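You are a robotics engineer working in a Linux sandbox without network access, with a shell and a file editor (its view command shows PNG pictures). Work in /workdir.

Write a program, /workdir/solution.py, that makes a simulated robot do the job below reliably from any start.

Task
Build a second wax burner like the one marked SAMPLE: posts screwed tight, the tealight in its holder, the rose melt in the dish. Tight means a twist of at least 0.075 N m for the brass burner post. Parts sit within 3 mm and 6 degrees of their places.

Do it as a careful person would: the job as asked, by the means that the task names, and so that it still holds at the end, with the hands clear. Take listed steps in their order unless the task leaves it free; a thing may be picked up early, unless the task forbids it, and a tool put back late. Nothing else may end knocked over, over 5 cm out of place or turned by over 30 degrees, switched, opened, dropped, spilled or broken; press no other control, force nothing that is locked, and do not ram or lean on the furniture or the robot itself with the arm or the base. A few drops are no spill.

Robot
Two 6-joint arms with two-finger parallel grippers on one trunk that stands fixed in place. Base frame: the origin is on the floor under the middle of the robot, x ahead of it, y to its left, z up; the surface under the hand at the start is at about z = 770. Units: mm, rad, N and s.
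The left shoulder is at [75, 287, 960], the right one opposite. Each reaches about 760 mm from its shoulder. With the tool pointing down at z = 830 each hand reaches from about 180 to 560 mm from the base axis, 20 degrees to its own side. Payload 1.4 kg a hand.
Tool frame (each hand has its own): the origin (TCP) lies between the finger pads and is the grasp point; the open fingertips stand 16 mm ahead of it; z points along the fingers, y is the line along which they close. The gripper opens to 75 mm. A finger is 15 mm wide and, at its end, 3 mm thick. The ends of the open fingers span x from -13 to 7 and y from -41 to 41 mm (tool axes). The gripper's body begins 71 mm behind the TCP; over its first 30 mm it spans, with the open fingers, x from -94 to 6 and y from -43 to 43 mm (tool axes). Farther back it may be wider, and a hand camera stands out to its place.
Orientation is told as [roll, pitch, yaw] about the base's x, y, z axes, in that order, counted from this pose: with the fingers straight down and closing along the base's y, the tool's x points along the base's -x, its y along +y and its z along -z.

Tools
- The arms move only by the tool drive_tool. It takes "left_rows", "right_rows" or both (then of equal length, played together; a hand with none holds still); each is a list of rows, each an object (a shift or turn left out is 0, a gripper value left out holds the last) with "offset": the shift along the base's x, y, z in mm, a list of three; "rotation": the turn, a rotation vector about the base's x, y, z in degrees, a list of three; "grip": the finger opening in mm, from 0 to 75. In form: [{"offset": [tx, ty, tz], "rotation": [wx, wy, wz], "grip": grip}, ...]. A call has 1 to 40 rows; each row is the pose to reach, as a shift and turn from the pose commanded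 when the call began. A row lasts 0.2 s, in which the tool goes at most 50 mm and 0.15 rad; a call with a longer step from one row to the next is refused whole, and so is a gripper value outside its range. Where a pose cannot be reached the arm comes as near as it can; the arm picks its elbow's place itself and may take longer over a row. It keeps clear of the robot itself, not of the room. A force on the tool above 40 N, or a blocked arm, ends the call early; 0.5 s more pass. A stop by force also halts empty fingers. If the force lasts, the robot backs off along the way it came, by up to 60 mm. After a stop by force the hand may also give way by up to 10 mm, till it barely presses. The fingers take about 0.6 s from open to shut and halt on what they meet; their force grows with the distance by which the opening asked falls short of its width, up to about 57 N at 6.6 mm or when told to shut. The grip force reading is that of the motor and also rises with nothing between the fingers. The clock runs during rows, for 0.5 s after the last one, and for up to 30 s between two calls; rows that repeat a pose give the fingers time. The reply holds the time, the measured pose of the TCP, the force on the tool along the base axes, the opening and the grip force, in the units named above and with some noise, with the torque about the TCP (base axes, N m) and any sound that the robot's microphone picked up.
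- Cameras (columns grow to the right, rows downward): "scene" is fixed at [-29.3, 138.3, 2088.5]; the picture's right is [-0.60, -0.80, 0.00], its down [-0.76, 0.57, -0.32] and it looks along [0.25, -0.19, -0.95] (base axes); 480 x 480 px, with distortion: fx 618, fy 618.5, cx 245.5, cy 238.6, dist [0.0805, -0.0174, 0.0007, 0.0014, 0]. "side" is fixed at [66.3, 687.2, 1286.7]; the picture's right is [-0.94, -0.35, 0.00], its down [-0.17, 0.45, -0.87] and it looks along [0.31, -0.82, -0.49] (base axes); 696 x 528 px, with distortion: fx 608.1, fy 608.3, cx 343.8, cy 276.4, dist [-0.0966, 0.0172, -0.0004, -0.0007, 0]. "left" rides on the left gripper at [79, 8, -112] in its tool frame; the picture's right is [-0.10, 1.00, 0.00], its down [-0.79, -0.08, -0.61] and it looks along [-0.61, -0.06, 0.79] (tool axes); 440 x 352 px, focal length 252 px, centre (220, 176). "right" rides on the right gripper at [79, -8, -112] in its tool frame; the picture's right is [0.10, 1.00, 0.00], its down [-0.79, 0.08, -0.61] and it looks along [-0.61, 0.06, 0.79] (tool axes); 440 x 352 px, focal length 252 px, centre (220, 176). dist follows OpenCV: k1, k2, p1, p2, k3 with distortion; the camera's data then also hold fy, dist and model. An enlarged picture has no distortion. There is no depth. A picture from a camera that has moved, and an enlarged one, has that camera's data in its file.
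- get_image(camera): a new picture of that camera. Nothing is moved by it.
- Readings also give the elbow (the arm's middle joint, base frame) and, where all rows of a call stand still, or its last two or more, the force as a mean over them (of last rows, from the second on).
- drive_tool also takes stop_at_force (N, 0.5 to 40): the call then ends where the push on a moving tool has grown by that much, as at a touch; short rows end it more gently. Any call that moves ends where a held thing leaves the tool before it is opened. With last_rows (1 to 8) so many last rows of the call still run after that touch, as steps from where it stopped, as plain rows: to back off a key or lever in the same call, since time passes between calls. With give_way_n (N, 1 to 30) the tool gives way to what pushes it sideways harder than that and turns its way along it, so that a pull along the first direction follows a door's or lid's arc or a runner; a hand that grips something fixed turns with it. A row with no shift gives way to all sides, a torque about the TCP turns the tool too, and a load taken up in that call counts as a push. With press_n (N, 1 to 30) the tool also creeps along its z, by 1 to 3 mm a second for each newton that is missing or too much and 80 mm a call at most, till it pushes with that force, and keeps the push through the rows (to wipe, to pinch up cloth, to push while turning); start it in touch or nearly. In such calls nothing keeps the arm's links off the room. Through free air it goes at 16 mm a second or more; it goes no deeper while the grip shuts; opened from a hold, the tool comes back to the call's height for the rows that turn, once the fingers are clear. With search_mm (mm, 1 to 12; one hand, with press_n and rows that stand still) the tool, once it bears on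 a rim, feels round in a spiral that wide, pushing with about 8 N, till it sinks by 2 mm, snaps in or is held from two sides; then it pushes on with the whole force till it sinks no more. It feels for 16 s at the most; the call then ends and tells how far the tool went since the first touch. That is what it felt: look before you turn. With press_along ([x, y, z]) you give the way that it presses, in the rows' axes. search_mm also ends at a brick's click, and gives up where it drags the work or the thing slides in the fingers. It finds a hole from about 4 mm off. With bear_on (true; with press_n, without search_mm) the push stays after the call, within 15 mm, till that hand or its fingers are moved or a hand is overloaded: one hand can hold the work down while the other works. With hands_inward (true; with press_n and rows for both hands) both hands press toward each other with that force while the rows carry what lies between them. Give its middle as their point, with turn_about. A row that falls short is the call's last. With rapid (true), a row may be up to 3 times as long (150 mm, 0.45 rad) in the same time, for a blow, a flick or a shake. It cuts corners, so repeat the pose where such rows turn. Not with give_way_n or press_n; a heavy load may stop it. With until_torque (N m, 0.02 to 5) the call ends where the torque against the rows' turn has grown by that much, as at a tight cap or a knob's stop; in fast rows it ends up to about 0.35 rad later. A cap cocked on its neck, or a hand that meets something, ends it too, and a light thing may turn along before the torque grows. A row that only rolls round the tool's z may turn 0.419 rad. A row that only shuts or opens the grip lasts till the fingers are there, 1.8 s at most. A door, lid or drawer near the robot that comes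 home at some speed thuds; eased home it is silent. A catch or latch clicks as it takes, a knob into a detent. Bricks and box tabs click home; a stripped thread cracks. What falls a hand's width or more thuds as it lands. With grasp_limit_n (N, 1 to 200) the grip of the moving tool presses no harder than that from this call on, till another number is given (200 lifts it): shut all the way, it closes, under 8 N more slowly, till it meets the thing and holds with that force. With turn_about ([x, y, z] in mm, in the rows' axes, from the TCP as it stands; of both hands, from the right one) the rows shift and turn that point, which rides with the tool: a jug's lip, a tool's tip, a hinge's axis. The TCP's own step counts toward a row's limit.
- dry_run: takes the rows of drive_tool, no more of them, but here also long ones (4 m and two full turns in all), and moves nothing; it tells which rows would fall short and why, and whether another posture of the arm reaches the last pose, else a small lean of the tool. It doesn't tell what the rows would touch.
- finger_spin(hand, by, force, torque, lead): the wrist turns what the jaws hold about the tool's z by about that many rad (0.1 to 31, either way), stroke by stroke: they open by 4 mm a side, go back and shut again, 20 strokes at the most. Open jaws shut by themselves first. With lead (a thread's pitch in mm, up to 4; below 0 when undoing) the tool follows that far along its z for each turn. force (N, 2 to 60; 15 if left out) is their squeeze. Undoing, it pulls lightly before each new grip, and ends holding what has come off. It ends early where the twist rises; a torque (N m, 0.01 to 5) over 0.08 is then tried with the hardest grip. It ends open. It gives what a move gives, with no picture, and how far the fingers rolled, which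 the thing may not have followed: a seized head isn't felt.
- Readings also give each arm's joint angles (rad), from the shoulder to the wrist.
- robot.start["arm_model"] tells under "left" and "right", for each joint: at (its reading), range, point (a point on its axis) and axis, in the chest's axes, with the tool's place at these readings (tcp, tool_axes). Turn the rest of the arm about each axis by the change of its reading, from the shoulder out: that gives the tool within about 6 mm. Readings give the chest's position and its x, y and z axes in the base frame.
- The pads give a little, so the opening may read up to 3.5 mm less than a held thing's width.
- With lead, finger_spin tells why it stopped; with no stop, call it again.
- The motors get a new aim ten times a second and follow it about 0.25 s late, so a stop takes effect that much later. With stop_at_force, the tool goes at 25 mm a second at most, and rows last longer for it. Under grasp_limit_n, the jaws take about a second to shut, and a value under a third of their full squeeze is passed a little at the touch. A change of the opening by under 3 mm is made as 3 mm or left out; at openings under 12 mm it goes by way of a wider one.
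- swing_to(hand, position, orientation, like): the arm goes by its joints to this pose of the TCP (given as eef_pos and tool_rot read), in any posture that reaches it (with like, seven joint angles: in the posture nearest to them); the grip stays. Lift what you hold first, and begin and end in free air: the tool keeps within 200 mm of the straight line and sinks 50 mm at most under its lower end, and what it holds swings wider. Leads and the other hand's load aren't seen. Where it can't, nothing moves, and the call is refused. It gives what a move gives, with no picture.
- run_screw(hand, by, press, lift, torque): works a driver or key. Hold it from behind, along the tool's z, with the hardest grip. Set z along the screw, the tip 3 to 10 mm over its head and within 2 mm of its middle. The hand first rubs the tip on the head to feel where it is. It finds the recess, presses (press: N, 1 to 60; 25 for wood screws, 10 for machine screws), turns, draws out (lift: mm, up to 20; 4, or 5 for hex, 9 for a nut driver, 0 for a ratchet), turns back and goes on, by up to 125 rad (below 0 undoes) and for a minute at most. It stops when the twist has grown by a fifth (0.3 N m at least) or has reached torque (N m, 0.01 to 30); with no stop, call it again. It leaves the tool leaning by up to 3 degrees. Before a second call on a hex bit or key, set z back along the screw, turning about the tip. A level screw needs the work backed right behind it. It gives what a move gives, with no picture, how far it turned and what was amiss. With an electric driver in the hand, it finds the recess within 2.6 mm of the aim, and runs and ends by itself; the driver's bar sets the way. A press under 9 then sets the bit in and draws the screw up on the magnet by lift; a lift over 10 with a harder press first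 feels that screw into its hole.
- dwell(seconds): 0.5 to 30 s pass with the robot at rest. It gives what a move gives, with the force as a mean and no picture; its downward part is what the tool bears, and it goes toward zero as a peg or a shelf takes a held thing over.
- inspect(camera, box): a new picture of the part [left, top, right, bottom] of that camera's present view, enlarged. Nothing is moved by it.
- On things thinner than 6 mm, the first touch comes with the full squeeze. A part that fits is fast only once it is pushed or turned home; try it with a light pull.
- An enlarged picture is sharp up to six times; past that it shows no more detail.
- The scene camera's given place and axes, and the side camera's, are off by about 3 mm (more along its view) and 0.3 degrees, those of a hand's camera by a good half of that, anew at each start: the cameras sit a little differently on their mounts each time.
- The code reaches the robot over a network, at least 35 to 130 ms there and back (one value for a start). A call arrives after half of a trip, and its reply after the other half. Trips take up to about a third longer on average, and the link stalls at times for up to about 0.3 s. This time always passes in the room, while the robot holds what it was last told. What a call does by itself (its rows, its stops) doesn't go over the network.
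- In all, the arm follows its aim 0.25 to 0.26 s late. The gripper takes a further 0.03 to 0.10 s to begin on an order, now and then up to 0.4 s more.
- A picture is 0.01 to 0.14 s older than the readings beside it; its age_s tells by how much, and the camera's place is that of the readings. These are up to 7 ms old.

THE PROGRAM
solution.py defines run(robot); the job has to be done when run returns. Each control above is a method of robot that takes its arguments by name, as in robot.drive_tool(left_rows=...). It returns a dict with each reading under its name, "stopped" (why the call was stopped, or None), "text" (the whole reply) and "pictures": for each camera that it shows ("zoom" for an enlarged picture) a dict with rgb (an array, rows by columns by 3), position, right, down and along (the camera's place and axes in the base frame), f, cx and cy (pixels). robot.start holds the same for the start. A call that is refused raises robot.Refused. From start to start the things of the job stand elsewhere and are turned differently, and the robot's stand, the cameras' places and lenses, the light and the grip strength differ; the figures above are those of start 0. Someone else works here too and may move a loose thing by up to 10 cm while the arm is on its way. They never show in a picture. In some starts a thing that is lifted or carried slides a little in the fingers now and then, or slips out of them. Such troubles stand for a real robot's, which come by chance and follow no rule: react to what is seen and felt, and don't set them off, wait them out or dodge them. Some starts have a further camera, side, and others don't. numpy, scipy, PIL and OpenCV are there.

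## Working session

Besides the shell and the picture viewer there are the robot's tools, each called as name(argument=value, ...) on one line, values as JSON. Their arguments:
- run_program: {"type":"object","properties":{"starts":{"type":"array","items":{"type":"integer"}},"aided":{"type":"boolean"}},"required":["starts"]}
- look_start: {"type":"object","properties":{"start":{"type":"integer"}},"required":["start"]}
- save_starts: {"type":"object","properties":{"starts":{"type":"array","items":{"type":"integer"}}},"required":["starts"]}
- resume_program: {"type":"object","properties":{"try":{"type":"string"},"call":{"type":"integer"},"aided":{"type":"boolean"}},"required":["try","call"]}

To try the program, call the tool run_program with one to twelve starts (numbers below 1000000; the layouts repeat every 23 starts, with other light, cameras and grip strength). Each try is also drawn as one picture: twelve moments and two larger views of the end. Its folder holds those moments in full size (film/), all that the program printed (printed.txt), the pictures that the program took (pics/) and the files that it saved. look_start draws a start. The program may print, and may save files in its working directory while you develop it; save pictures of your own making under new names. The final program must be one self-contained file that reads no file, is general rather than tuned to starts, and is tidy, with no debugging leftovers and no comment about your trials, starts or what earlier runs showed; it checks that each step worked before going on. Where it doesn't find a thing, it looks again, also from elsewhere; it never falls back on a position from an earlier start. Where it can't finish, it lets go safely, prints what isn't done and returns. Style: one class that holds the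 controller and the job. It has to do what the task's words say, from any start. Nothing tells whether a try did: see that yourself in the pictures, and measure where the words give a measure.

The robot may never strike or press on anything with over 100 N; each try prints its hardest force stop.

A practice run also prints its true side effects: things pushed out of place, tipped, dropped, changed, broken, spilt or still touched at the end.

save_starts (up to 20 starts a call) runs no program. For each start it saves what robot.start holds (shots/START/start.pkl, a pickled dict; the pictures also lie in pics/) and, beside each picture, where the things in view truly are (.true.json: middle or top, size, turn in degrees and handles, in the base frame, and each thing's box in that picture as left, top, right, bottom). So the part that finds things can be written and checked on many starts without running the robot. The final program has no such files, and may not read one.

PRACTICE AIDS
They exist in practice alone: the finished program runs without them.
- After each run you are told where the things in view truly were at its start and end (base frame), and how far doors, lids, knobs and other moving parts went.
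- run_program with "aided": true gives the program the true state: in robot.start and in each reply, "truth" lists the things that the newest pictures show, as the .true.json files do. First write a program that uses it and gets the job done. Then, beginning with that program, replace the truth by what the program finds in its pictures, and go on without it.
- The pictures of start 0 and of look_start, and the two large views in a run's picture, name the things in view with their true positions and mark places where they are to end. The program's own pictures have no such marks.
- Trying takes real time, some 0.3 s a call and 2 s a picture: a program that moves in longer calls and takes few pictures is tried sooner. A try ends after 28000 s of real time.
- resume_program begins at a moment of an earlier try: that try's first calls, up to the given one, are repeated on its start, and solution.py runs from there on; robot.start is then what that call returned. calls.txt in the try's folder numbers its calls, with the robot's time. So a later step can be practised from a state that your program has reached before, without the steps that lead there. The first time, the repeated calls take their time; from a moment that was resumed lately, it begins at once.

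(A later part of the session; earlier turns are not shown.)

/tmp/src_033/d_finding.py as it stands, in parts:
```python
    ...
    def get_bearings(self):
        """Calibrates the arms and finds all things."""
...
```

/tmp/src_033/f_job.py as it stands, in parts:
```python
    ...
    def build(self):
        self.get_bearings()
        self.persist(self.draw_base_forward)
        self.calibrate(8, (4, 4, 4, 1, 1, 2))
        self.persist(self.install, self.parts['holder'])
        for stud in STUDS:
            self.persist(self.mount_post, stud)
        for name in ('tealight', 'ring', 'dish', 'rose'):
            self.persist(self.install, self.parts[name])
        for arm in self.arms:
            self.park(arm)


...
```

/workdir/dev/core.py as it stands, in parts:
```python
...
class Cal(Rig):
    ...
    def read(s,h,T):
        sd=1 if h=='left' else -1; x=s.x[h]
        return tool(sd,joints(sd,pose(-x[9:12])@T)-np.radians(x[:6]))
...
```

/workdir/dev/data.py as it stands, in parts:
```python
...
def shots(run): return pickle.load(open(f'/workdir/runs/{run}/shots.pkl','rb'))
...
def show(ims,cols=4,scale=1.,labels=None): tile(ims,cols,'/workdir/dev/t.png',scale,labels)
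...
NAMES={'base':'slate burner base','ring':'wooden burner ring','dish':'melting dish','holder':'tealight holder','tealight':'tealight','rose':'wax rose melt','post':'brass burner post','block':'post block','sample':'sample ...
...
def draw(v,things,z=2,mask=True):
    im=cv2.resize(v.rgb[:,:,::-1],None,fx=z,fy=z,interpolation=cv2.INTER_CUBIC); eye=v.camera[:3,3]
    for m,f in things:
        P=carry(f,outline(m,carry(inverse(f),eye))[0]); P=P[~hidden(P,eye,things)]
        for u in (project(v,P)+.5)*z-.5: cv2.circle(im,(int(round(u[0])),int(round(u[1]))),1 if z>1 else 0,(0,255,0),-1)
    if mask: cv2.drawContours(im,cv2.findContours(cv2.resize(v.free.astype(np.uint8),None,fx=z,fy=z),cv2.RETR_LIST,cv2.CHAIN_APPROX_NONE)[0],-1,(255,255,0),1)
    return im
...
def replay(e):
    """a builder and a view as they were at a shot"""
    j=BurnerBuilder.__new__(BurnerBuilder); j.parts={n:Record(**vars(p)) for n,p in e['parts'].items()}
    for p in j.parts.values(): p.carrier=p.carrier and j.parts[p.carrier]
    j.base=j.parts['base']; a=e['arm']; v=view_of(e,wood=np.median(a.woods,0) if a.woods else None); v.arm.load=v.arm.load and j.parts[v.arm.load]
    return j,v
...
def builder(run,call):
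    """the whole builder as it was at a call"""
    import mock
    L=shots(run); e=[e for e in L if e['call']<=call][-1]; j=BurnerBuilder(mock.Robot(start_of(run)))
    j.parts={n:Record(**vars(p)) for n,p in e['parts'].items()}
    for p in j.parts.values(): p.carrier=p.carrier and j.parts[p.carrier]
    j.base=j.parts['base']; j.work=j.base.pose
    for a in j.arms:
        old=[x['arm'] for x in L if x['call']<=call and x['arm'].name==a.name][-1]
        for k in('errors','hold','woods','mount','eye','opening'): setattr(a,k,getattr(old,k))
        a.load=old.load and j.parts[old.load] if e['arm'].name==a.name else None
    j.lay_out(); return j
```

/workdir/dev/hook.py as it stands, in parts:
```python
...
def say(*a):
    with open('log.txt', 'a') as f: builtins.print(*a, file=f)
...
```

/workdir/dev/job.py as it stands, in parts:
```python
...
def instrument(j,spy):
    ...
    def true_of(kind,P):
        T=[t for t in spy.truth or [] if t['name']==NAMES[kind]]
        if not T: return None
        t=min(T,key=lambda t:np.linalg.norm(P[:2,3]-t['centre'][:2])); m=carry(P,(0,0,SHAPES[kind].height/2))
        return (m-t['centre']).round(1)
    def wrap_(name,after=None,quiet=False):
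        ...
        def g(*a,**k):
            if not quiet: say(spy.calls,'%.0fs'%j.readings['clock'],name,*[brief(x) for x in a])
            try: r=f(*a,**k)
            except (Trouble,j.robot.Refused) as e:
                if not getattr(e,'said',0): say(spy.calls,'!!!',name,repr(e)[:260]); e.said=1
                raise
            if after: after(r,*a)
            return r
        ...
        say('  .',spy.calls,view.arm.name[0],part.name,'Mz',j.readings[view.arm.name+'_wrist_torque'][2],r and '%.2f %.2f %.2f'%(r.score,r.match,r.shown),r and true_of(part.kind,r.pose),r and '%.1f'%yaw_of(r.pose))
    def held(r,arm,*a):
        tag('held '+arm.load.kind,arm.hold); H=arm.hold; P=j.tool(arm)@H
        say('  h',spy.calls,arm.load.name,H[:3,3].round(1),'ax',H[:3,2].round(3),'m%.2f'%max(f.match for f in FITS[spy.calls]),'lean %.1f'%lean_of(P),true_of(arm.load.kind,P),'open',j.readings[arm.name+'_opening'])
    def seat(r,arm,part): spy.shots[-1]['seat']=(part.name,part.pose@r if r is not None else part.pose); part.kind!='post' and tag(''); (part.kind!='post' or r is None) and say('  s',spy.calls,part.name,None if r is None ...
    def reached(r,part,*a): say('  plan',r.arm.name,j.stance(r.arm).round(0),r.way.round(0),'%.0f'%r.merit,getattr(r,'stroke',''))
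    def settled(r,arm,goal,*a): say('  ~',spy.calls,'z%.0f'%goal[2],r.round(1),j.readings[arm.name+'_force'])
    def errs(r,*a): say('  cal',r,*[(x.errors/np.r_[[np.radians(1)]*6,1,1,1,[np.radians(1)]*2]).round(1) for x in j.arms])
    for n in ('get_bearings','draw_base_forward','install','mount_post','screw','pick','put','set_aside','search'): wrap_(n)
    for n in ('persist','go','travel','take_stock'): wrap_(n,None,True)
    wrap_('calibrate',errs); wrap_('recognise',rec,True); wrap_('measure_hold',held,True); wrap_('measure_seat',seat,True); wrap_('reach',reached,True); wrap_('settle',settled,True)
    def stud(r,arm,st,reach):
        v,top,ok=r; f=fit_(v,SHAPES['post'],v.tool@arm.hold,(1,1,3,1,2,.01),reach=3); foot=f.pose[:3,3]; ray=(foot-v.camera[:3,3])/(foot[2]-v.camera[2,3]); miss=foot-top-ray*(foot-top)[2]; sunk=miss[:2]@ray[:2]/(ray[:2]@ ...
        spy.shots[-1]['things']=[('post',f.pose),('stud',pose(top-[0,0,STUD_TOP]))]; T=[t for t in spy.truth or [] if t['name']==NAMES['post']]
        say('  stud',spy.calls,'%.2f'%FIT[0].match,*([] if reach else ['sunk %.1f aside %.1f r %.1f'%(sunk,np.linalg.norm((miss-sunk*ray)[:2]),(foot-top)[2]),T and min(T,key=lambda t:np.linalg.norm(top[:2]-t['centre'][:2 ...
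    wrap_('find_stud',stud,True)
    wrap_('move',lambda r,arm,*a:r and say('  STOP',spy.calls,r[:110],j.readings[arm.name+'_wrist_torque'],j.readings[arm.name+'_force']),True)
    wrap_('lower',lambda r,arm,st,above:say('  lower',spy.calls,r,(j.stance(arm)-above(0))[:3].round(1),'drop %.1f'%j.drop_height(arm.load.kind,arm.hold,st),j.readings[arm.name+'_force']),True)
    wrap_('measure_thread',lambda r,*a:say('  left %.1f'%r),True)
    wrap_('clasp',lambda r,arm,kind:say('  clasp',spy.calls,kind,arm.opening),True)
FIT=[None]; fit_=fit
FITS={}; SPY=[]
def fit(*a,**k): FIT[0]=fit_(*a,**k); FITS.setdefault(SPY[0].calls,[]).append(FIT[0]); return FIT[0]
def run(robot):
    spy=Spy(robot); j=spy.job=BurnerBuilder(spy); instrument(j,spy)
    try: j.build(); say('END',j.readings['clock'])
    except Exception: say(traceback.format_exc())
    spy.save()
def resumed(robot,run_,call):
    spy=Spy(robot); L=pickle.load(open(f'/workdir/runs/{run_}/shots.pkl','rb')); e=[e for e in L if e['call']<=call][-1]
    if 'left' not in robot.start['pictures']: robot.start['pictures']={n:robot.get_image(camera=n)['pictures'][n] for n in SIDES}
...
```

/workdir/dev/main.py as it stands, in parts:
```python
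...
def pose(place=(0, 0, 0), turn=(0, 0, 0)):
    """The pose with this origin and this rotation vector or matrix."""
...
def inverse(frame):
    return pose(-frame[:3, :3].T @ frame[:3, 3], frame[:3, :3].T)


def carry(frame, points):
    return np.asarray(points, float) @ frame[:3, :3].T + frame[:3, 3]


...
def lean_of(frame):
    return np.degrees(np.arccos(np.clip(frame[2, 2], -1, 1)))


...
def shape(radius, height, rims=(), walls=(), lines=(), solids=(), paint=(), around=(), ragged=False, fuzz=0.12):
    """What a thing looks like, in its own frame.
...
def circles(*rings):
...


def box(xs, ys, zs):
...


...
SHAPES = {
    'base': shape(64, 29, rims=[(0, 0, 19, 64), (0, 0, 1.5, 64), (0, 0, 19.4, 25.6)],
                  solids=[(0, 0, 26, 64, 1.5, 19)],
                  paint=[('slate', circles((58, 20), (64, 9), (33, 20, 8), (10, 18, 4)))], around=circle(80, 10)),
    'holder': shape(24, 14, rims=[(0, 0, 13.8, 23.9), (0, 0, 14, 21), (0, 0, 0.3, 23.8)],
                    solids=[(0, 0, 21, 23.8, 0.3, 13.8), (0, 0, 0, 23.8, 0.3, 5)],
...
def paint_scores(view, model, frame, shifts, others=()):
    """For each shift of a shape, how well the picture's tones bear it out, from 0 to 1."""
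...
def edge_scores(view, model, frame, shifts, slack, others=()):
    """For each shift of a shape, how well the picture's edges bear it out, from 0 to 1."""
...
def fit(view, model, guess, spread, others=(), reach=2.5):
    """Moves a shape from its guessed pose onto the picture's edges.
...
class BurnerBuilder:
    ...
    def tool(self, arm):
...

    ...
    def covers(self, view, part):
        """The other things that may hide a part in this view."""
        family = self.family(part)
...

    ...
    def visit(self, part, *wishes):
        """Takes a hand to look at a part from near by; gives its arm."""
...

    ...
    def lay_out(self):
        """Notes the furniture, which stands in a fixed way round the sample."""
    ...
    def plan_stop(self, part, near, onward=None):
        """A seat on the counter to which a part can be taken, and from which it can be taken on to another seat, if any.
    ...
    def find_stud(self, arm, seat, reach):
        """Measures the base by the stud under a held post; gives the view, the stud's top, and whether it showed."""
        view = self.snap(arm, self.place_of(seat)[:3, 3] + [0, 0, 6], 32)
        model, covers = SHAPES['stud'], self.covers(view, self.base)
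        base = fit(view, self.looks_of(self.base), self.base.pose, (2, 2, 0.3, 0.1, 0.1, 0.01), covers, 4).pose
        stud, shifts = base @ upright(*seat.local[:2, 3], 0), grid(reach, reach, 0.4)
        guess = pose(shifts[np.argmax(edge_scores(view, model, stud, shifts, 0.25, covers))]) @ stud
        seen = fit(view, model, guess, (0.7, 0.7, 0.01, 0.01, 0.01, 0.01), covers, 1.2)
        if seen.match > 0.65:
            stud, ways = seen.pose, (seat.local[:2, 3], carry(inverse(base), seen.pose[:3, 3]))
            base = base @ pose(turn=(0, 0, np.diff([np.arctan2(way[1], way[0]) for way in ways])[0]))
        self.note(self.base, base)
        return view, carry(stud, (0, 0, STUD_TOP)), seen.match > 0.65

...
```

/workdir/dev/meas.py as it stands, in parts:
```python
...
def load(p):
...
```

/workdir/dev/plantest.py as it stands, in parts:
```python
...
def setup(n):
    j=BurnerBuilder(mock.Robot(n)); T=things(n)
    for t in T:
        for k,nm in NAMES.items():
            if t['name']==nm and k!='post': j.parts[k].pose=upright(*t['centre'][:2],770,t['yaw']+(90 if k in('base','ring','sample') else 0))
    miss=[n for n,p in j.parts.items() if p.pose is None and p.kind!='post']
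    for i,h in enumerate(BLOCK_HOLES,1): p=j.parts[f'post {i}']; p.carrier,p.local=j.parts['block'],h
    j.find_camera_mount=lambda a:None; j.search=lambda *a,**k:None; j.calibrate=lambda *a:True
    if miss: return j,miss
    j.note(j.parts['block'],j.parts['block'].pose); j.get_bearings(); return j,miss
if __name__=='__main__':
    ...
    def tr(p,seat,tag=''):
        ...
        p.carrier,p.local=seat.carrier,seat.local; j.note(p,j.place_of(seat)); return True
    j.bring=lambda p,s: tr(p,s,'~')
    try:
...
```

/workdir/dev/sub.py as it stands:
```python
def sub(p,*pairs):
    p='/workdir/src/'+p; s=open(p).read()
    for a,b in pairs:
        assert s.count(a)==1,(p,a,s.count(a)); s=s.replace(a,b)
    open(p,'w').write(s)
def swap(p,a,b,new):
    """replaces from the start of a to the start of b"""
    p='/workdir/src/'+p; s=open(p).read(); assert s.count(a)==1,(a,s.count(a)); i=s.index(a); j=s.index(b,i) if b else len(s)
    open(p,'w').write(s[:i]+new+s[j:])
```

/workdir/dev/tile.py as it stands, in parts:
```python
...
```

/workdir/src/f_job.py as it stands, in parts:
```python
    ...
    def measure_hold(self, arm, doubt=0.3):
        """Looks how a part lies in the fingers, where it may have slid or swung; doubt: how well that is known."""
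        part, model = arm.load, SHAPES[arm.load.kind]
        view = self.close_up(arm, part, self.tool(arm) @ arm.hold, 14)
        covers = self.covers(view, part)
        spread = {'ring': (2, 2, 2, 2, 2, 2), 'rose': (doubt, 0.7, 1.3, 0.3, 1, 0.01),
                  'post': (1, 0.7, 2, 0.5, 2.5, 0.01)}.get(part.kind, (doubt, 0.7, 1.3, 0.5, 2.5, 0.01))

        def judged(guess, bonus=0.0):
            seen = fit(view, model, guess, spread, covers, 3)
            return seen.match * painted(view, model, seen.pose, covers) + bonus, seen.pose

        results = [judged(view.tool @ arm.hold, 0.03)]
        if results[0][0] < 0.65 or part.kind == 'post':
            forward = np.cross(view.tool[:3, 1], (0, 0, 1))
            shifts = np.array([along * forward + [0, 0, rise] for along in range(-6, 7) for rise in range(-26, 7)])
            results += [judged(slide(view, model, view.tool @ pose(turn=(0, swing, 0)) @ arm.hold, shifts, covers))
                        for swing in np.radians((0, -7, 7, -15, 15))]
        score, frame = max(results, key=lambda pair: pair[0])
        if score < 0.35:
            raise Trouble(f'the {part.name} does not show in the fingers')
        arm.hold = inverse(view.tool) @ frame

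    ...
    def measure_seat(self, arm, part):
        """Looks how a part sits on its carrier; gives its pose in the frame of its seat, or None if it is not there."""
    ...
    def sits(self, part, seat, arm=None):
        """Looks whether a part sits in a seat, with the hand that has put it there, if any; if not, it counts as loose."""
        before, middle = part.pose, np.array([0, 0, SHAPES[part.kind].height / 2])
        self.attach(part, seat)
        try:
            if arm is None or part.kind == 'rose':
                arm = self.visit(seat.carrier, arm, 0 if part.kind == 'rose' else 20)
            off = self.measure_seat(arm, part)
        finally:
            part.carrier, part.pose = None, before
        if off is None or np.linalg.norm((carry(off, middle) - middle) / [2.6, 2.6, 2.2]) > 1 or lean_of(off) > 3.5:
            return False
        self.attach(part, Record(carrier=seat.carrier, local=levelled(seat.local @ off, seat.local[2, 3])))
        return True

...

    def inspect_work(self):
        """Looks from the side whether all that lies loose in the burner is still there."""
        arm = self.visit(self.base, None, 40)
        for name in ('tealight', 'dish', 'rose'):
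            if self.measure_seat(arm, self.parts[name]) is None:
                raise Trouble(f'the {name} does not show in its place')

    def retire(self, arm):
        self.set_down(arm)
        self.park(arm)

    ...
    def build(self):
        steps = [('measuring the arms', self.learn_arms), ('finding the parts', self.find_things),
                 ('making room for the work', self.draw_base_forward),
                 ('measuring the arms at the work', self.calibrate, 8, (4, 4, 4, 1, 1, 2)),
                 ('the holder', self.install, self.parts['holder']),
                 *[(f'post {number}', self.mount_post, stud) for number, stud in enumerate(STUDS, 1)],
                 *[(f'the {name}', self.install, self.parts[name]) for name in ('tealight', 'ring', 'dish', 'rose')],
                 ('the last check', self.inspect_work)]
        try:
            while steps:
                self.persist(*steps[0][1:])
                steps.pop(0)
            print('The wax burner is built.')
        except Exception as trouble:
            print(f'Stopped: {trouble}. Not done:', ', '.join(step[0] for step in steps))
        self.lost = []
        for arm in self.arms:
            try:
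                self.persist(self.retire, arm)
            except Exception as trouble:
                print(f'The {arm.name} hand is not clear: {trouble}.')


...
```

```bash
cd /workdir/dev; cat > /tmp/e.py <<'EOF'
from sub import *
swap('f_job.py','    def inspect_work(','    def retire(','')
sub('f_job.py',
(''' for name in ('tealight', 'ring', 'dish', 'rose')],
                 ('the last check', self.inspect_work)]''',''' for name in ('tealight', 'ring', 'dish', 'rose')]]'''),
('''        try:
            if arm is None or part.kind == 'rose':
                arm = self.visit(seat.carrier, arm, 0 if part.kind == 'rose' else 20)
            off = self.measure_seat(arm, part)
        finally:
            part.carrier, part.pose = None, before
        if off is None or np.linalg.norm((carry(off, middle) - middle) / [2.6, 2.6, 2.2]) > 1 or lean_of(off) > 3.5:
            return False
''','''        if arm is None or part.kind == 'rose':
            arm = self.visit(seat.carrier, arm, 0 if part.kind == 'rose' else 20)
        off = self.measure_seat(arm, part)
        if off is None or np.linalg.norm((carry(off, middle) - middle) / [2.6, 2.6, 2.2]) > 1 or lean_of(off) > 3.5:
            part.carrier, part.pose = None, before
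            return False
'''))
EOF
PYTHONPATH=. python3 /tmp/e.py
python3 - <<'EOF'
s=open('/workdir/dev/job.py').read()
s=s.replace("for n in ('get_bearings','draw_base_forward','install','mount_post','screw','pick','put','set_aside','search'): wrap_(n)","for n in ('learn_arms','draw_base_forward','install','mount_post','screw','pick','put','set_aside','set_down_','search','spot_fallen'):\n        if hasattr(j,n): wrap_(n,(lambda r,v,p:say('  fallen',spy.calls,p.pose is not None and (p.pose[:3,3].round(1),p.pose[:3,2].round(2),true_of(p.kind,p.pose)))) if n=='spot_fallen' else None)")
s=s.replace("    wrap_('clasp',","    wrap_('sits',lambda r,p,*a:say('  sits',p.name,r),True)\n    wrap_('clasp',")
s=s.replace("FITS={}; SPY=[]","""FITS={}; SPY=[]
sighted_miss_=sighted_miss
def sighted_miss(eye,p,g):
    r=sighted_miss_(eye,p,g)
    if FIT[0] is not None and SPY[0].job.busy.load and SPY[0].job.busy.load.kind!='post':
        k=SPY[0].job.busy.load.kind; T=[t['centre'] for t in SPY[0].truth or [] if t['name']==NAMES[k]]; B=[t['centre'] for t in SPY[0].truth or [] if t['name']==NAMES['base']]
        say('  press',SPY[0].calls,'miss',r[0][:2].round(1),'off',(p-g).round(1),'m%.2f'%FIT[0].match,'true',T and B and np.array(T[0])-[*B[0][:2],0])
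    return r
def print(*a): say('PRINT',*a); builtins.print(*a)""")
s=s.replace("            except (Trouble,j.robot.Refused) as e:\n                if not getattr(e,'said',0): say(spy.calls,'!!!',name,repr(e)[:260]); e.said=1","            except Exception as e:\n                if not getattr(e,'said',0): say(spy.calls,'!!!',name,repr(e)[:260] if isinstance(e,(Trouble,j.robot.Refused)) else traceback.format_exc()); e.said=1")
open('/workdir/dev/job.py','w').write(s)
s=open('/workdir/dev/plantest.py').read()
s=s.replace("j.get_bearings(); return","j.lay_out(); return").replace("    j.bring=lambda p,s: tr(p,s,'~')","    j.set_aside=lambda p,near,on=None: tr(p,j.plan_stop(p,near,on),'~')")
open('/workdir/dev/plantest.py','w').write(s)
EOF
sed -i 's/get_bearings/learn_arms/' brief; ./mk job
cat > t1.py <<'EOF'
from data import *
import time
for run in sys.argv[1:]:
    L=shots(run); out={}
    for e in L:
        if not e['tag'].startswith('held'): continue
        kind=e['tag'].split()[1]
        if len(out.get(kind,[]))>=(8 if kind=='post' else 3): continue
        j,v=replay(e); arm=v.arm; j.close_up=lambda *a:v; j.tool=lambda a:v.tool; H=e['guess'].copy(); row=[]
        for s in (0,5,10,18):
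            arm.hold=inverse(v.tool)@pose((0,0,s))@v.tool@H
            try: j.measure_hold(arm); d=((v.tool@arm.hold)-(v.tool@H))[:3,3]; row.append('%.1f/%.1f'%(np.hypot(*d[:2]),d[2]))
            except Trouble: row.append('X')
        out.setdefault(kind,[]).append(f"{e['call']}:"+' '.join(row))
    for k,r in out.items(): print(run[-3:],k,' | '.join(r))
EOF
(python3 t1.py 033_start230 033_start238 > o1.txt 2>&1 &  python3 t1.py 033_start245 033_start240 > o2.txt 2>&1; wait); cat o1.txt o2.txt
```

```text
2005 solution.py
230 holder 148:0.0/0.0 6.1/-5.6 6.1/-5.6 6.1/-5.6 | 152:0.1/0.0 0.8/-0.6 0.8/-0.6 0.8/-0.6 | 163:0.0/0.0 0.0/0.0 0.0/0.0 6.0/-5.5
230 post 196:0.0/-0.3 4.5/-21.2 5.5/-5.1 5.5/-5.1 | 203:0.0/0.0 0.1/3.8 5.6/-2.2 0.4/-0.5 | 209:0.2/-0.0 0.0/3.7 4.7/-1.8 4.7/-1.8 | 358:0.2/-0.1 0.1/3.5 4.6/-1.9 4.6/-1.9 | 362:0.0/0.0 3.6/-0.2 3.7/-0.9 3.6/-1.5 | 367:0.1/-0.0 9.3/-2.4 5.6/-1.7 5.7/-1.7 | 518:0.4/-0.2 0.3/3.3 5.8/-2.5 2.6/-1.7 | 524:0.1/0.0 5.5/-2.2 1.7/-1.3 5.5/-2.2
230 tealight 704:0.0/0.0 0.4/0.9 1.9/-2.8 1.9/-2.8 | 709:0.1/0.1 1.0/1.4 2.1/-2.7 1.9/-2.6 | 714:0.1/0.1 2.7/-3.5 1.0/1.4 1.0/1.4
230 ring 759:0.0/-0.0 0.0/-0.0 0.0/0.0 0.0/-0.0 | 764:0.0/-0.0 0.0/0.0 0.1/-0.0 0.0/-0.0 | 769:0.0/-0.0 0.0/0.0 0.0/0.0 0.0/-0.0
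230 dish 797:0.0/-0.0 0.7/0.5 0.7/0.5 0.7/0.5 | 802:0.0/-0.0 0.7/0.6 0.7/0.6 0.7/0.6 | 810:0.0/0.0 0.0/0.0 0.0/0.0 0.0/0.0
230 rose 839:0.0/0.1 0.3/0.4 6.2/2.8 1.4/0.0 | 847:0.0/0.1 0.3/0.5 0.8/-3.7 3.0/-5.7 | 851:0.1/0.4 3.0/2.8 3.0/2.8 1.1/1.6
238 holder 141:0.1/0.1 0.1/0.1 2.1/0.4 6.4/-5.0 | 145:0.1/0.1 1.0/0.8 1.0/0.8 1.0/0.8 | 149:0.1/0.1 0.9/0.7 0.1/-1.4 0.1/-1.4
238 post 173:0.1/-0.1 0.3/-0.9 0.8/-1.2 2.6/-2.3 | 182:5.4/-19.1 5.4/-19.1 2.7/-17.4 3.6/-7.8 | 192:5.7/-25.7 0.6/-18.7 1.6/-17.2 5.6/-8.6 | 209:1.7/-13.4 1.7/-13.4 1.7/-13.4 0.9/-6.2 | 213:0.3/0.1 8.1/-5.9 8.4/-6.1 7.4/-4.7 | 225:1.5/0.1 1.4/0.1 1.5/0.1 5.7/-2.1 | 327:0.3/-0.1 0.1/3.4 4.2/1.8 4.2/1.8 | 331:0.1/0.1 0.2/4.0 5.3/-2.0 5.3/-2.0
238 tealight 597:0.1/0.1 1.0/1.3 1.0/1.3 1.0/1.3 | 600:0.0/0.0 0.2/0.8 0.0/0.0 0.0/0.0 | 603:0.0/0.0 0.0/0.0 0.0/0.0 0.0/0.0
245 holder 88:0.1/0.0 3.9/-3.4 3.9/-3.4 3.9/-3.4 | 93:0.1/0.1 6.1/-4.4 6.1/-4.4 6.1/-4.4 | 102:0.0/0.0 5.0/-3.8 5.0/-3.8 5.0/-3.8
245 post 222:9.1/-8.6 9.4/-8.8 7.4/-6.9 7.9/-7.3 | 227:0.3/-0.4 5.5/-5.2 5.3/-5.1 7.3/-6.4 | 231:0.2/-0.2 5.6/-5.1 5.3/-4.8 5.3/-4.8 | 367:0.1/0.0 9.1/-8.4 8.8/-8.1 7.0/-6.4 | 371:0.1/-0.1 8.2/-6.4 11.3/-9.7 8.7/-7.3 | 383:0.1/-0.2 0.4/0.4 11.5/-10.0 7.7/-6.5 | 514:0.4/0.3 9.3/-8.5 9.6/-8.7 7.7/-7.0 | 518:0.4/0.3 0.6/0.6 0.6/0.6 0.6/0.6
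245 tealight 664:0.0/0.0 5.5/-6.0 4.9/-5.4 1.1/-1.6 | 668:0.0/0.1 1.0/-1.3 1.0/-1.3 1.0/-1.3 | 672:0.0/0.0 1.9/-2.6 1.9/-2.6 3.9/-5.1
245 ring 699:0.0/-0.0 0.0/-0.0 0.0/-0.0 0.0/0.0 | 703:0.0/0.0 0.1/-0.1 0.1/-0.1 0.1/-0.1 | 708:0.0/-0.0 0.1/-0.1 0.1/-0.1 0.1/-0.1
245 dish 733:0.0/-0.0 1.7/0.8 1.7/0.8 0.8/0.4 | 741:0.1/0.0 1.8/0.8 1.8/0.8 0.9/0.4 | 748:0.0/0.0 1.8/0.8 1.8/0.8 0.9/0.4
245 rose 772:0.1/0.1 2.0/1.1 2.0/1.1 2.0/1.1 | 777:0.1/0.1 0.3/2.9 1.1/0.7 3.0/-0.4 | 786:0.1/0.0 2.8/1.5 3.5/1.2 4.2/0.9
240 holder 146:0.0/-0.0 0.0/-0.0 0.0/-0.0 0.0/-0.0 | 150:0.1/0.1 0.8/-0.6 0.8/-0.6 0.8/-0.6 | 157:0.1/0.1 X 6.0/-5.9 6.0/-5.9
240 post 186:0.2/-0.1 0.1/3.1 1.8/-1.4 2.6/-1.8 | 191:0.1/-0.0 1.2/-1.0 1.7/-1.3 2.6/-1.7 | 197:0.2/-0.1 1.1/-1.0 0.8/-0.9 2.4/-1.5 | 340:0.3/-0.1 0.2/4.0 5.7/-2.5 5.7/-2.5 | 344:0.1/-0.1 5.7/-4.1 1.8/-1.4 1.8/-1.4 | 352:0.1/0.1 5.6/-2.2 5.6/-2.2 5.6/-2.2 | 465:0.5/-0.2 5.8/-2.4 5.8/-2.4 5.8/-2.4 | 470:0.0/0.1 5.5/-2.2 5.5/-2.2 5.5/-2.2
240 tealight 623:0.0/0.0 3.0/-3.6 3.0/-3.6 3.0/-3.6 | 628:0.1/0.1 1.9/2.6 1.9/2.6 1.9/2.6 | 636:0.0/0.0 2.8/-3.8 2.8/-3.8 2.8/-3.8
240 ring 677:0.0/-0.0 0.0/-0.0 0.0/-0.0 0.0/-0.0 | 681:0.0/0.0 0.0/0.0 0.0/0.0 0.0/0.0 | 689:0.0/0.0 0.0/0.0 0.0/0.0 0.0/0.0
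240 dish 723:0.0/-0.0 0.8/0.6 0.8/0.6 0.8/0.6 | 729:0.0/0.0 0.8/0.6 0.8/0.6 0.8/0.6 | 736:0.0/0.0 0.8/0.6 0.8/0.6 0.8/0.6
240 rose 770:0.0/0.1 0.3/0.5 1.6/-1.7 1.5/-1.7 | 775:0.0/0.1 0.3/0.5 1.0/0.3 1.1/0.3 | 779:2.0/2.5 0.7/0.7 1.4/3.0 1.6/1.4
```

```bash
cd /workdir/dev; nproc; (python3 plantest.py 0 1 2 3 4 5 6 7 8 9 10 11 > o1.txt 2>&1 &  python3 plantest.py 12 13 14 15 16 17 18 19 20 21 22 > o2.txt 2>&1; wait); cat o1.txt o2.txt
```

```text
2
 0 [434 -13]>[355 -80] drag:r/52 ho:r20/32 po:l50/27 (l140) po:r50/26 (l140) po:r50/25 (r140) te:r2/22 ri:r-0/28 di:l20/31 ro:l15/32  9s
1 missing ['sample']
 2 [528 -26]>[355 -40] ~te:l6/31 drag:l/52 ho:l20/32 po:r30/29 (r140) po:l30/31 (l140) po:l30/30 (l140) te:l6/20 ri:r-0/29 di:l20/31 ro:l35/27  13s
 3 [405   9]>[335  20] drag:l/51 ho:r40/29 po:r30/30 (l140) po:l30/30 (r140) po:l30/31 (l140) te:r2/23 ri:r-0/28 di:l20/31 ro:l15/30  11s
 4 [497   5]>[355 -60] ~te:r6/32 drag:l/45 ho:r20/32 po:l40/29 (l140) po:l40/24 (r140) po:l50/26 (r140) te:r2/23 ri:r-0/29 di:l20/31 ro:r15/32  11s
 5 [448   0]>[385 -60] drag:r/47 ho:r20/32 po:l30/31 (l140) po:r40/28 (r140) po:l30/31 (r140) te:r2/13 ri:r-0/30 di:l30/29 ~ro:l53/27 ro:l35/30  11s
 6 [446  18]>[355  40] drag:l/45 ho:r20/32 po:l20/28 (r140) po:l30/31 (l140) po:l30/30 (l140) te:r2/21 ri:r-0/26 di:l20/31 ro:l35/29  11s
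 7 [480  51]>[355  60] ~di:l20/32 drag:r/49 ho:l20/32 po:l30/30 (l140) po:l20/27 (r140) po:l30/31 (l130) te:r6/19 ri:r-0/27 di:l20/32 ro:l15/32  12s
8 missing ['block']
9 missing ['sample', 'block']
10 missing ['sample']
11 [416 -45]>[355 -60] ~te:r6/32 drag:r/44 ho:l40/28 po:l30/29 (r140) po:l30/30 (l140) po:l30/28 (r140) te:r2/22 ri:r-0/28 di:r20/31 ro:l15/32  11s
12 [406  24]>[335  20] ~ho:l20/31 drag:r/43 ho:l30/31 po:l50/24 (r140) po:l50/26 (l140) po:l50/23 (l140) te:r2/22 ri:r-0/30 di:l20/31 ro:l15/32  11s
13 missing ['sample']
14 [ 587 -173]>[ 355 -100] ~di:l20/32 ~ho:r20/32 drag:r/42 ho:r20/32 po:r30/28 (r140) po:l40/30 (l140) po:r40/30 (r140) te:r2/22 ri:r-0/29 di:r20/31 ro:r25/31  13s
15 [546 -92]>[355 -80] ~ho:r30/31 drag:r/50 ho:r30/31 po:l30/30 (r140) po:l30/31 (l140) po:r30/31 (r140) te:r2/23 ri:r-0/30 di:r20/32 ro:l25/29  13s
16 [339 -46]>[339 -46] ho:r20/31 po:l40/28 (l140) po:r50/27 (l140) po:r50/25 (r140) te:r2/22 ri:r-0/29 di:l20/31 ro:l15/32  8s
17 missing ['sample']
18 [425 -53]>[355 -60] ~di:r30/31 drag:l/52 ho:r20/31 po:l30/31 (l130) po:r30/31 (l140) po:r30/29 (r140) te:r2/22 ri:r-0/29 di:l20/30 ro:l25/29  13s
19 [461  45]>[335  20] ~di:r20/32 ~ho:l20/32 drag:l/45 ho:l20/32 po:l30/29 (r140) po:l30/31 (l140) po:l30/29 (r140) te:r2/20 ri:r-0/28 di:l20/31 ro:l25/31  14s
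20 [489  27]>[355  60] ~di:l20/32 drag:r/47 ho:l20/32 po:r50/27 (r140) po:l30/30 (l140) po:l30/29 (l140) te:r6/19 ri:r-0/28 di:l20/32 ro:l15/32  11s
21 missing ['sample']
22 [409  25]>[355  40] ~te:l6/32 drag:r/46 ho:r20/32 po:l30/29 (r140) po:l30/31 (l140) po:l30/29 (l140) te:l2/22 ri:r-0/29 di:r20/30 ro:l15/32  13s
```

```bash
cd /workdir/dev; cat > /tmp/e.py <<'EOF'
from sub import *
sub('f_job.py',
('''            forward = np.cross(view.tool[:3, 1], (0, 0, 1))
            shifts = np.array([along * forward + [0, 0, rise] for along in range(-6, 7) for rise in range(-26, 7)])
''','''            shifts = box([0], [0], np.arange(-28, 6, 0.5))
'''),
("for swing in np.radians((0, -7, 7, -15, 15))]","for swing in np.radians((0, -4, 4, -9, 9, -15, 15))]"))
EOF
PYTHONPATH=. python3 /tmp/e.py; ./mk job;(python3 t1.py 033_start230 033_start238 > o1.txt 2>&1 &  python3 t1.py 033_start245 033_start240 > o2.txt 2>&1; wait); cat o1.txt o2.txt; ./lg ../runs/033_start238 | grep -E '^ *h ' | head -14;  ./lg ../runs/033_start244 | grep -E '^ *h |STOP' | head
```

```text
2004 solution.py
230 holder 148:0.0/0.0 0.0/0.0 0.0/0.0 0.1/-0.1 | 152:0.1/0.0 0.8/0.6 0.5/0.4 0.1/-0.0 | 163:0.0/0.0 0.0/0.0 0.0/0.0 0.0/0.0
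230 post 196:0.0/-0.3 0.1/4.4 4.8/-4.1 0.1/-2.9 | 203:0.0/0.0 0.1/3.8 0.0/-17.6 0.1/-0.1 | 209:0.2/-0.0 0.0/3.7 0.2/-17.7 0.2/-0.0 | 358:0.2/-0.1 0.1/3.5 8.2/-2.0 0.2/-0.1 | 362:0.0/0.0 0.2/3.0 5.2/-17.4 3.8/-3.1 | 367:6.3/-1.9 5.6/-1.5 5.0/-1.3 0.2/-0.0 | 518:0.4/-0.2 0.3/3.3 0.4/-18.0 0.4/-0.2 | 524:0.1/0.0 5.8/-1.5 0.1/8.4 1.9/-0.4
230 tealight 704:0.0/0.0 0.4/0.9 0.0/-0.0 0.5/0.7 | 709:0.1/0.1 1.5/2.0 1.1/1.5 0.0/-0.0 | 714:0.1/0.1 0.0/-0.0 0.0/-0.0 0.0/-0.0
230 ring 759:0.0/-0.0 0.1/-0.0 0.0/-0.0 0.0/-0.0 | 764:0.0/-0.0 0.0/-0.0 0.0/-0.0 0.0/-0.0 | 769:0.0/-0.0 0.0/-0.0 0.0/-0.0 0.0/0.0
230 dish 797:0.0/-0.0 0.0/-0.0 0.0/-0.0 0.6/-0.4 | 802:0.0/-0.0 0.0/-0.0 0.0/-0.0 0.0/-0.0 | 810:0.0/0.0 0.0/0.0 0.0/0.0 0.0/0.0
230 rose 839:0.0/0.1 0.3/0.4 5.3/2.0 1.7/-0.1 | 847:0.0/0.1 0.3/0.5 2.8/1.1 3.2/-0.1 | 851:0.1/0.4 0.2/0.2 0.2/0.2 0.2/0.2
238 holder 141:0.1/0.1 0.1/0.1 0.1/0.1 0.1/0.1 | 145:0.1/0.1 1.0/0.8 0.1/0.1 0.1/0.1 | 149:0.1/0.1 0.1/0.1 0.1/0.1 0.1/0.1
238 post 173:0.1/-0.1 2.5/1.2 2.4/-1.3 1.9/-1.0 | 182:0.3/-19.3 0.3/-19.3 2.5/-18.2 2.0/-10.1 | 192:0.3/-16.9 0.3/-16.9 0.3/-16.9 2.4/-11.0 | 209:0.4/-0.0 3.8/-10.2 3.8/-12.0 0.1/-9.5 | 213:9.7/-7.1 9.0/-6.5 8.3/-5.9 3.4/-2.1 | 225:4.2/-1.7 3.7/-1.4 3.3/-1.2 2.8/-0.9 | 327:0.3/-0.1 0.1/3.4 4.7/1.1 1.4/0.3 | 331:0.1/0.1 0.2/4.0 0.1/-17.3 1.5/-0.3
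238 tealight 597:0.1/0.1 1.1/1.4 0.7/0.9 0.2/0.2 | 600:0.0/0.0 0.2/0.8 0.0/0.0 0.0/0.0 | 603:0.0/0.0 0.0/0.0 0.0/0.0 0.0/0.0
245 holder 88:0.1/0.0 0.1/0.0 0.1/0.0 0.1/0.0 | 93:0.1/0.1 0.1/0.1 0.5/-0.3 0.1/0.1 | 102:0.0/0.0 0.0/0.0 0.0/0.0 0.0/0.0
245 post 222:0.1/-0.1 8.8/-8.2 8.2/-7.6 7.2/-6.7 | 227:0.2/-0.2 0.2/-0.2 3.9/-3.3 3.2/-2.6 | 231:0.2/-0.2 0.1/-0.1 0.3/-0.4 0.3/-0.4 | 367:0.1/0.0 0.1/0.1 0.2/-0.3 3.2/-2.8 | 371:0.1/-0.1 8.4/-7.1 7.8/-6.5 6.7/-5.5 | 383:9.3/-7.8 8.6/-7.1 8.0/-6.7 6.7/-5.5 | 514:0.4/0.3 0.1/-0.4 3.2/-2.9 3.1/-2.8 | 518:0.4/0.3 3.4/-2.7 0.3/0.3 3.2/-2.5
245 tealight 664:0.0/0.0 0.1/-0.1 0.1/-0.1 0.1/-0.1 | 668:0.0/0.1 1.3/1.7 1.0/1.3 0.3/0.3 | 672:0.0/0.0 1.2/1.6 0.9/1.2 0.3/0.3
245 ring 699:0.0/-0.0 0.0/-0.0 0.0/-0.0 0.0/-0.0 | 703:0.0/0.0 0.0/0.0 0.0/0.0 0.0/0.0 | 708:0.0/-0.0 0.0/-0.0 0.0/0.0 0.0/0.0
245 dish 733:0.0/-0.0 1.3/-0.6 1.0/-0.5 0.5/-0.2 | 741:0.1/0.0 0.1/0.0 0.1/0.0 0.5/0.2 | 748:0.0/0.0 0.0/0.0 0.0/0.0 0.0/0.0
245 rose 772:0.1/0.1 1.5/-0.0 1.1/0.2 0.6/0.5 | 777:0.1/0.1 3.7/0.6 2.9/0.3 1.4/0.9 | 786:0.1/0.0 5.6/0.3 2.8/0.5 1.6/0.9
240 holder 146:0.0/-0.0 0.0/-0.0 0.0/-0.0 0.0/-0.0 | 150:0.1/0.1 0.9/0.7 0.5/0.4 0.1/0.1 | 157:0.1/0.1 0.1/0.1 0.1/0.0 0.1/0.0
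240 post 186:0.2/-0.1 2.7/-0.9 5.3/-1.5 0.2/-0.1 | 191:0.1/-0.0 2.4/0.7 2.1/0.6 0.1/-0.0 | 197:0.2/-0.1 2.7/-0.9 0.3/-0.2 0.3/-0.2 | 340:0.3/-0.1 6.1/-1.9 5.4/-1.7 0.3/-0.2 | 344:0.1/-0.1 2.8/-0.8 2.5/-0.7 4.1/-0.9 | 352:0.1/0.1 2.6/-0.6 5.1/-1.3 3.9/-0.8 | 465:0.5/-0.2 2.0/0.4 5.1/-1.4 2.1/-0.6 | 470:0.0/0.1 2.3/-0.5 2.0/-0.4 1.5/-0.3
240 tealight 623:0.0/0.0 0.0/0.0 0.0/0.0 0.3/0.4 | 628:0.1/0.1 1.1/1.5 0.9/1.1 1.1/-1.2 | 636:0.0/0.0 0.0/0.0 0.0/0.0 0.0/0.0
240 ring 677:0.0/-0.0 0.1/-0.0 0.0/-0.0 0.0/-0.0 | 681:0.0/0.0 0.0/0.0 0.0/-0.0 0.0/-0.0 | 689:0.0/0.0 0.0/-0.0 0.0/0.0 0.0/-0.0
240 dish 723:0.0/-0.0 0.0/-0.0 0.0/-0.0 0.0/-0.0 | 729:0.0/0.0 0.0/0.0 0.0/0.0 0.0/0.0 | 736:0.0/0.0 0.0/0.0 0.0/0.0 0.0/0.0
240 rose 770:0.0/0.1 0.3/0.5 2.6/-1.3 1.3/0.3 | 775:0.0/0.1 0.3/0.5 2.6/-1.2 0.5/0.3 | 779:1.8/-1.1 1.4/-0.7 1.1/-0.3 0.6/0.3
 h 141 holder [ 6.8 0.1 19.7] ax [-0.35 -0. -0.94] m0.74 lean 0.3 [-1. -1.1 1.3] open 46.6
 h 145 holder [ 7.1 0.1 20. ] ax [-0.35 0. -0.94] m0.83 lean 0.3 [ 0.2 -0.2 0.6] open 46.6
 h 149 holder [ 7.1 0.1 19.8] ax [-0.35 0. -0.94] m0.85 lean 0.2 [ 0.7 -1.3 0.7] open 46.6
 h 173 post 1 [28.7 0.3 34.9] ax [-0.64 0. -0.77] m1.00 lean 1.4 [ 2.3 -0. -1.7] open 13.7
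 h 182 post 1 [29.9 0. 36.4] ax [-0.64 0.01 -0.77] m0.74 lean 0.6 [-0. 1. 18.1] open 13.7
 h 192 post 1 [30.9 0.1 37.4] ax [-0.64 0.01 -0.77] m0.78 lean 0.2 [ 0.8 1. 17.5] open 13.7
 h 209 post 1 [40.1 0.2 52. ] ax [-0.63 -0. -0.78] m0.73 lean 0.4 [1.4 4.1 0.6] open 13.7
 h 213 post 1 [43.4 -0. 51.3] ax [-0.73 0. -0.68] m0.71 lean 8.2 [ 8. 1. -2.4] open 13.7
 h 225 post 1 [43.6 0. 51.1] ax [-0.73 0. -0.68] m0.68 lean 0.2 [ 6. 1.4 -0.2] open 13.7
 h 327 post 2 [31.8 -0.2 29.4] ax [-0.77 0. -0.64] m0.96 lean 0.5 [ 1.6 -1. 0.6] open 14.1
 h 331 post 2 [31.8 -0.3 29.3] ax [-0.76 -0. -0.65] m1.00 lean 1.5 [ 0.7 -1.5 -0.3] open 14.1
 h 335 post 2 [31.6 -0.2 29.2] ax [-0.74 -0. -0.67] m0.94 lean 0.9 [-1.2 -1. 0.2] open 14.1
 h 453 post 3 [32. -0.3 29.2] ax [-0.78 0. -0.63] m1.00 lean 0.4 [ 1.7 -0.5 -0.7] open 13.7
 h 458 post 3 [31.9 -0.5 29. ] ax [-0.77 0. -0.64] m0.91 lean 0.2 [ 1.5 -0.6 0.5] open 13.7
 h 96 holder [ 7.5 0.1 22.7] ax [-0.36 -0.01 -0.93] m0.80 lean 0.3 [ 0.1 -0.2 0.9] open 46.3
 STOP 97 stopped in row 5 (right hand): the held thing left the tool; the commanded pose is now the measured one [-0.06, 0.06, 0] [3.4, 2.4, -0.5]
 h 123 tealight [ 1.5 0.2 22.5] ax [-0.08 -0. -1. ] m0.77 lean 1.6 [ 0.7 0.1 -0.6] open 37.3
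 h 127 tealight [ 1.5 0.1 22.5] ax [-0.08 0. -1. ] m0.91 lean 0.2 [ 0.1 0.8 -0.1] open 37.3
 h 138 tealight [ 1.6 0.1 22.4] ax [-0.08 0. -1. ] m0.75 lean 0.2 [-0.3 -0.1 -0.7] open 37.3
 h 197 holder [ 1.4 -0.1 20.3] ax [-0.17 0. -0.98] m0.84 lean 0.2 [ 1.6 -0.1 0.3] open 46.6
 h 202 holder [ 2.1 -0. 22.6] ax [-0.17 0.01 -0.99] m0.71 lean 0.5 [ 0. -0.6 0.8] open 46.3
 h 209 holder [ 2.1 -0. 22.6] ax [-0.17 0.01 -0.99] m0.69 lean 0.2 [-0.2 0.4 -0. ] open 46.3
 h 290 holder [ 7.1 -0. 22.2] ax [-0.35 0. -0.94] m0.79 lean 0.8 [-0.4 2.1 -0.1] open 46.4
 STOP 291 stopped in row 10 (left hand): the held thing left the tool; the commanded pose is now the measured one [0.02, 0.04, -0.04] [2, -1.8, 0.3]
```

```bash
cd /workdir/dev; cat > t2.py <<'EOF'
from data import *
FOOT=shape(7.5,12,rims=[(0,0,0.3,7.5)],walls=[(0,0,7.5,2,12)],solids=[(0,0,0,7.5,0.3,84.5)],paint=[('brass',circles((7.5,3,16),(7.5,8,16)))],around=circles((7.5,-3,16),(7.5,-7,16)))
ims=[]
for run in sys.argv[1:]:
    L=shots(run); row=[]
    for e in L:
        if e['tag']!='held post': continue
        j,v=replay(e); arm=v.arm; H=e['guess'].copy(); P=v.tool@H; cov=j.covers(v,arm.load)
        sh=box([0],[0],np.arange(-28,20,.5))
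        sc=edge_scores(v,FOOT,P,sh,.9,cov)*(.3+paint_scores(v,FOOT,P,sh,cov)); b=np.argmax(sc); o=sc[np.abs(sh[:,2]-sh[b,2])>3].max()
        G=pose(sh[b])@P; f=fit(v,SHAPES['post'],G,(.6,.7,2,.5,1.5,.01),cov,2); d=(f.pose-P)[:3,3]
        row.append('%d:%.1f(%.2f/%.2f)%.1f/%.1f'%(e['call'],sh[b,2],sc[b],o,np.hypot(*d[:2]),d[2]))
        if len(row) in (1,3): ims.append(draw(v,[(SHAPES['post'],f.pose)],1,False))
    print(run[-3:],*row)
show(ims,4)
EOF
python3 t2.py 033_start230 033_start238 033_start245 033_start240 033_start241 033_start231
```

```text
230 196:-2.5(0.62/0.28)0.0/-2.8 203:0.0(0.68/0.36)0.0/-0.0 209:0.0(0.67/0.36)0.1/-0.0 358:0.5(0.62/0.28)0.1/-0.0 362:0.0(0.63/0.34)0.0/0.0 367:0.0(0.60/0.34)0.1/-0.0 518:0.0(0.59/0.28)0.2/-0.1 524:0.0(0.62/0.34)0.1/0.0 534:0.0(0.63/0.34)0.1/-0.0 560:0.0(0.57/0.31)0.0/0.0 566:0.0(0.57/0.33)0.0/0.0
238 173:0.0(0.59/0.39)0.0/-0.0 182:-11.5(0.34/0.33)0.1/-12.2 192:-14.5(0.33/0.28)0.1/-16.9 209:-1.0(0.32/0.26)0.2/-0.0 213:0.0(0.57/0.39)0.3/0.0 225:0.0(0.41/0.30)0.0/0.0 327:0.5(0.51/0.31)0.1/-0.0 331:-0.5(0.63/0.32)0.0/0.0 335:0.0(0.64/0.35)0.1/0.0 453:0.5(0.56/0.25)0.1/-0.1 458:0.0(0.62/0.30)0.0/0.0 466:0.0(0.65/0.34)0.1/0.1
245 222:2.0(0.39/0.36)0.2/0.2 227:0.5(0.62/0.43)0.1/-0.2 231:0.5(0.57/0.40)0.1/-0.1 367:0.5(0.37/0.29)0.1/0.0 371:0.0(0.62/0.50)0.1/-0.0 383:0.5(0.62/0.45)0.0/-0.0 514:-0.5(0.50/0.41)0.1/-0.0 518:0.0(0.63/0.53)0.2/0.2 529:1.0(0.59/0.39)0.1/0.1
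240 186:0.0(0.67/0.34)0.1/-0.0 191:0.0(0.66/0.34)0.1/-0.0 197:0.0(0.64/0.37)0.1/-0.0 340:0.0(0.54/0.31)0.1/-0.1 344:-0.5(0.61/0.35)0.1/-0.1 352:0.0(0.58/0.34)0.0/0.1 465:0.0(0.58/0.29)0.2/-0.1 470:-0.5(0.61/0.27)0.0/0.0 478:0.0(0.64/0.35)0.0/-0.0
241 233:0.5(0.43/0.31)0.0/-0.0 238:0.5(0.56/0.42)0.1/-0.1 243:0.5(0.55/0.42)0.1/-0.1 371:-1.5(0.39/0.36)0.1/-0.1 375:0.0(0.61/0.50)0.1/0.1 382:0.0(0.63/0.53)0.0/-0.0 499:1.0(0.39/0.32)0.0/-0.1 504:0.0(0.63/0.49)0.1/0.0 512:0.0(0.59/0.48)0.1/-0.0
231
```

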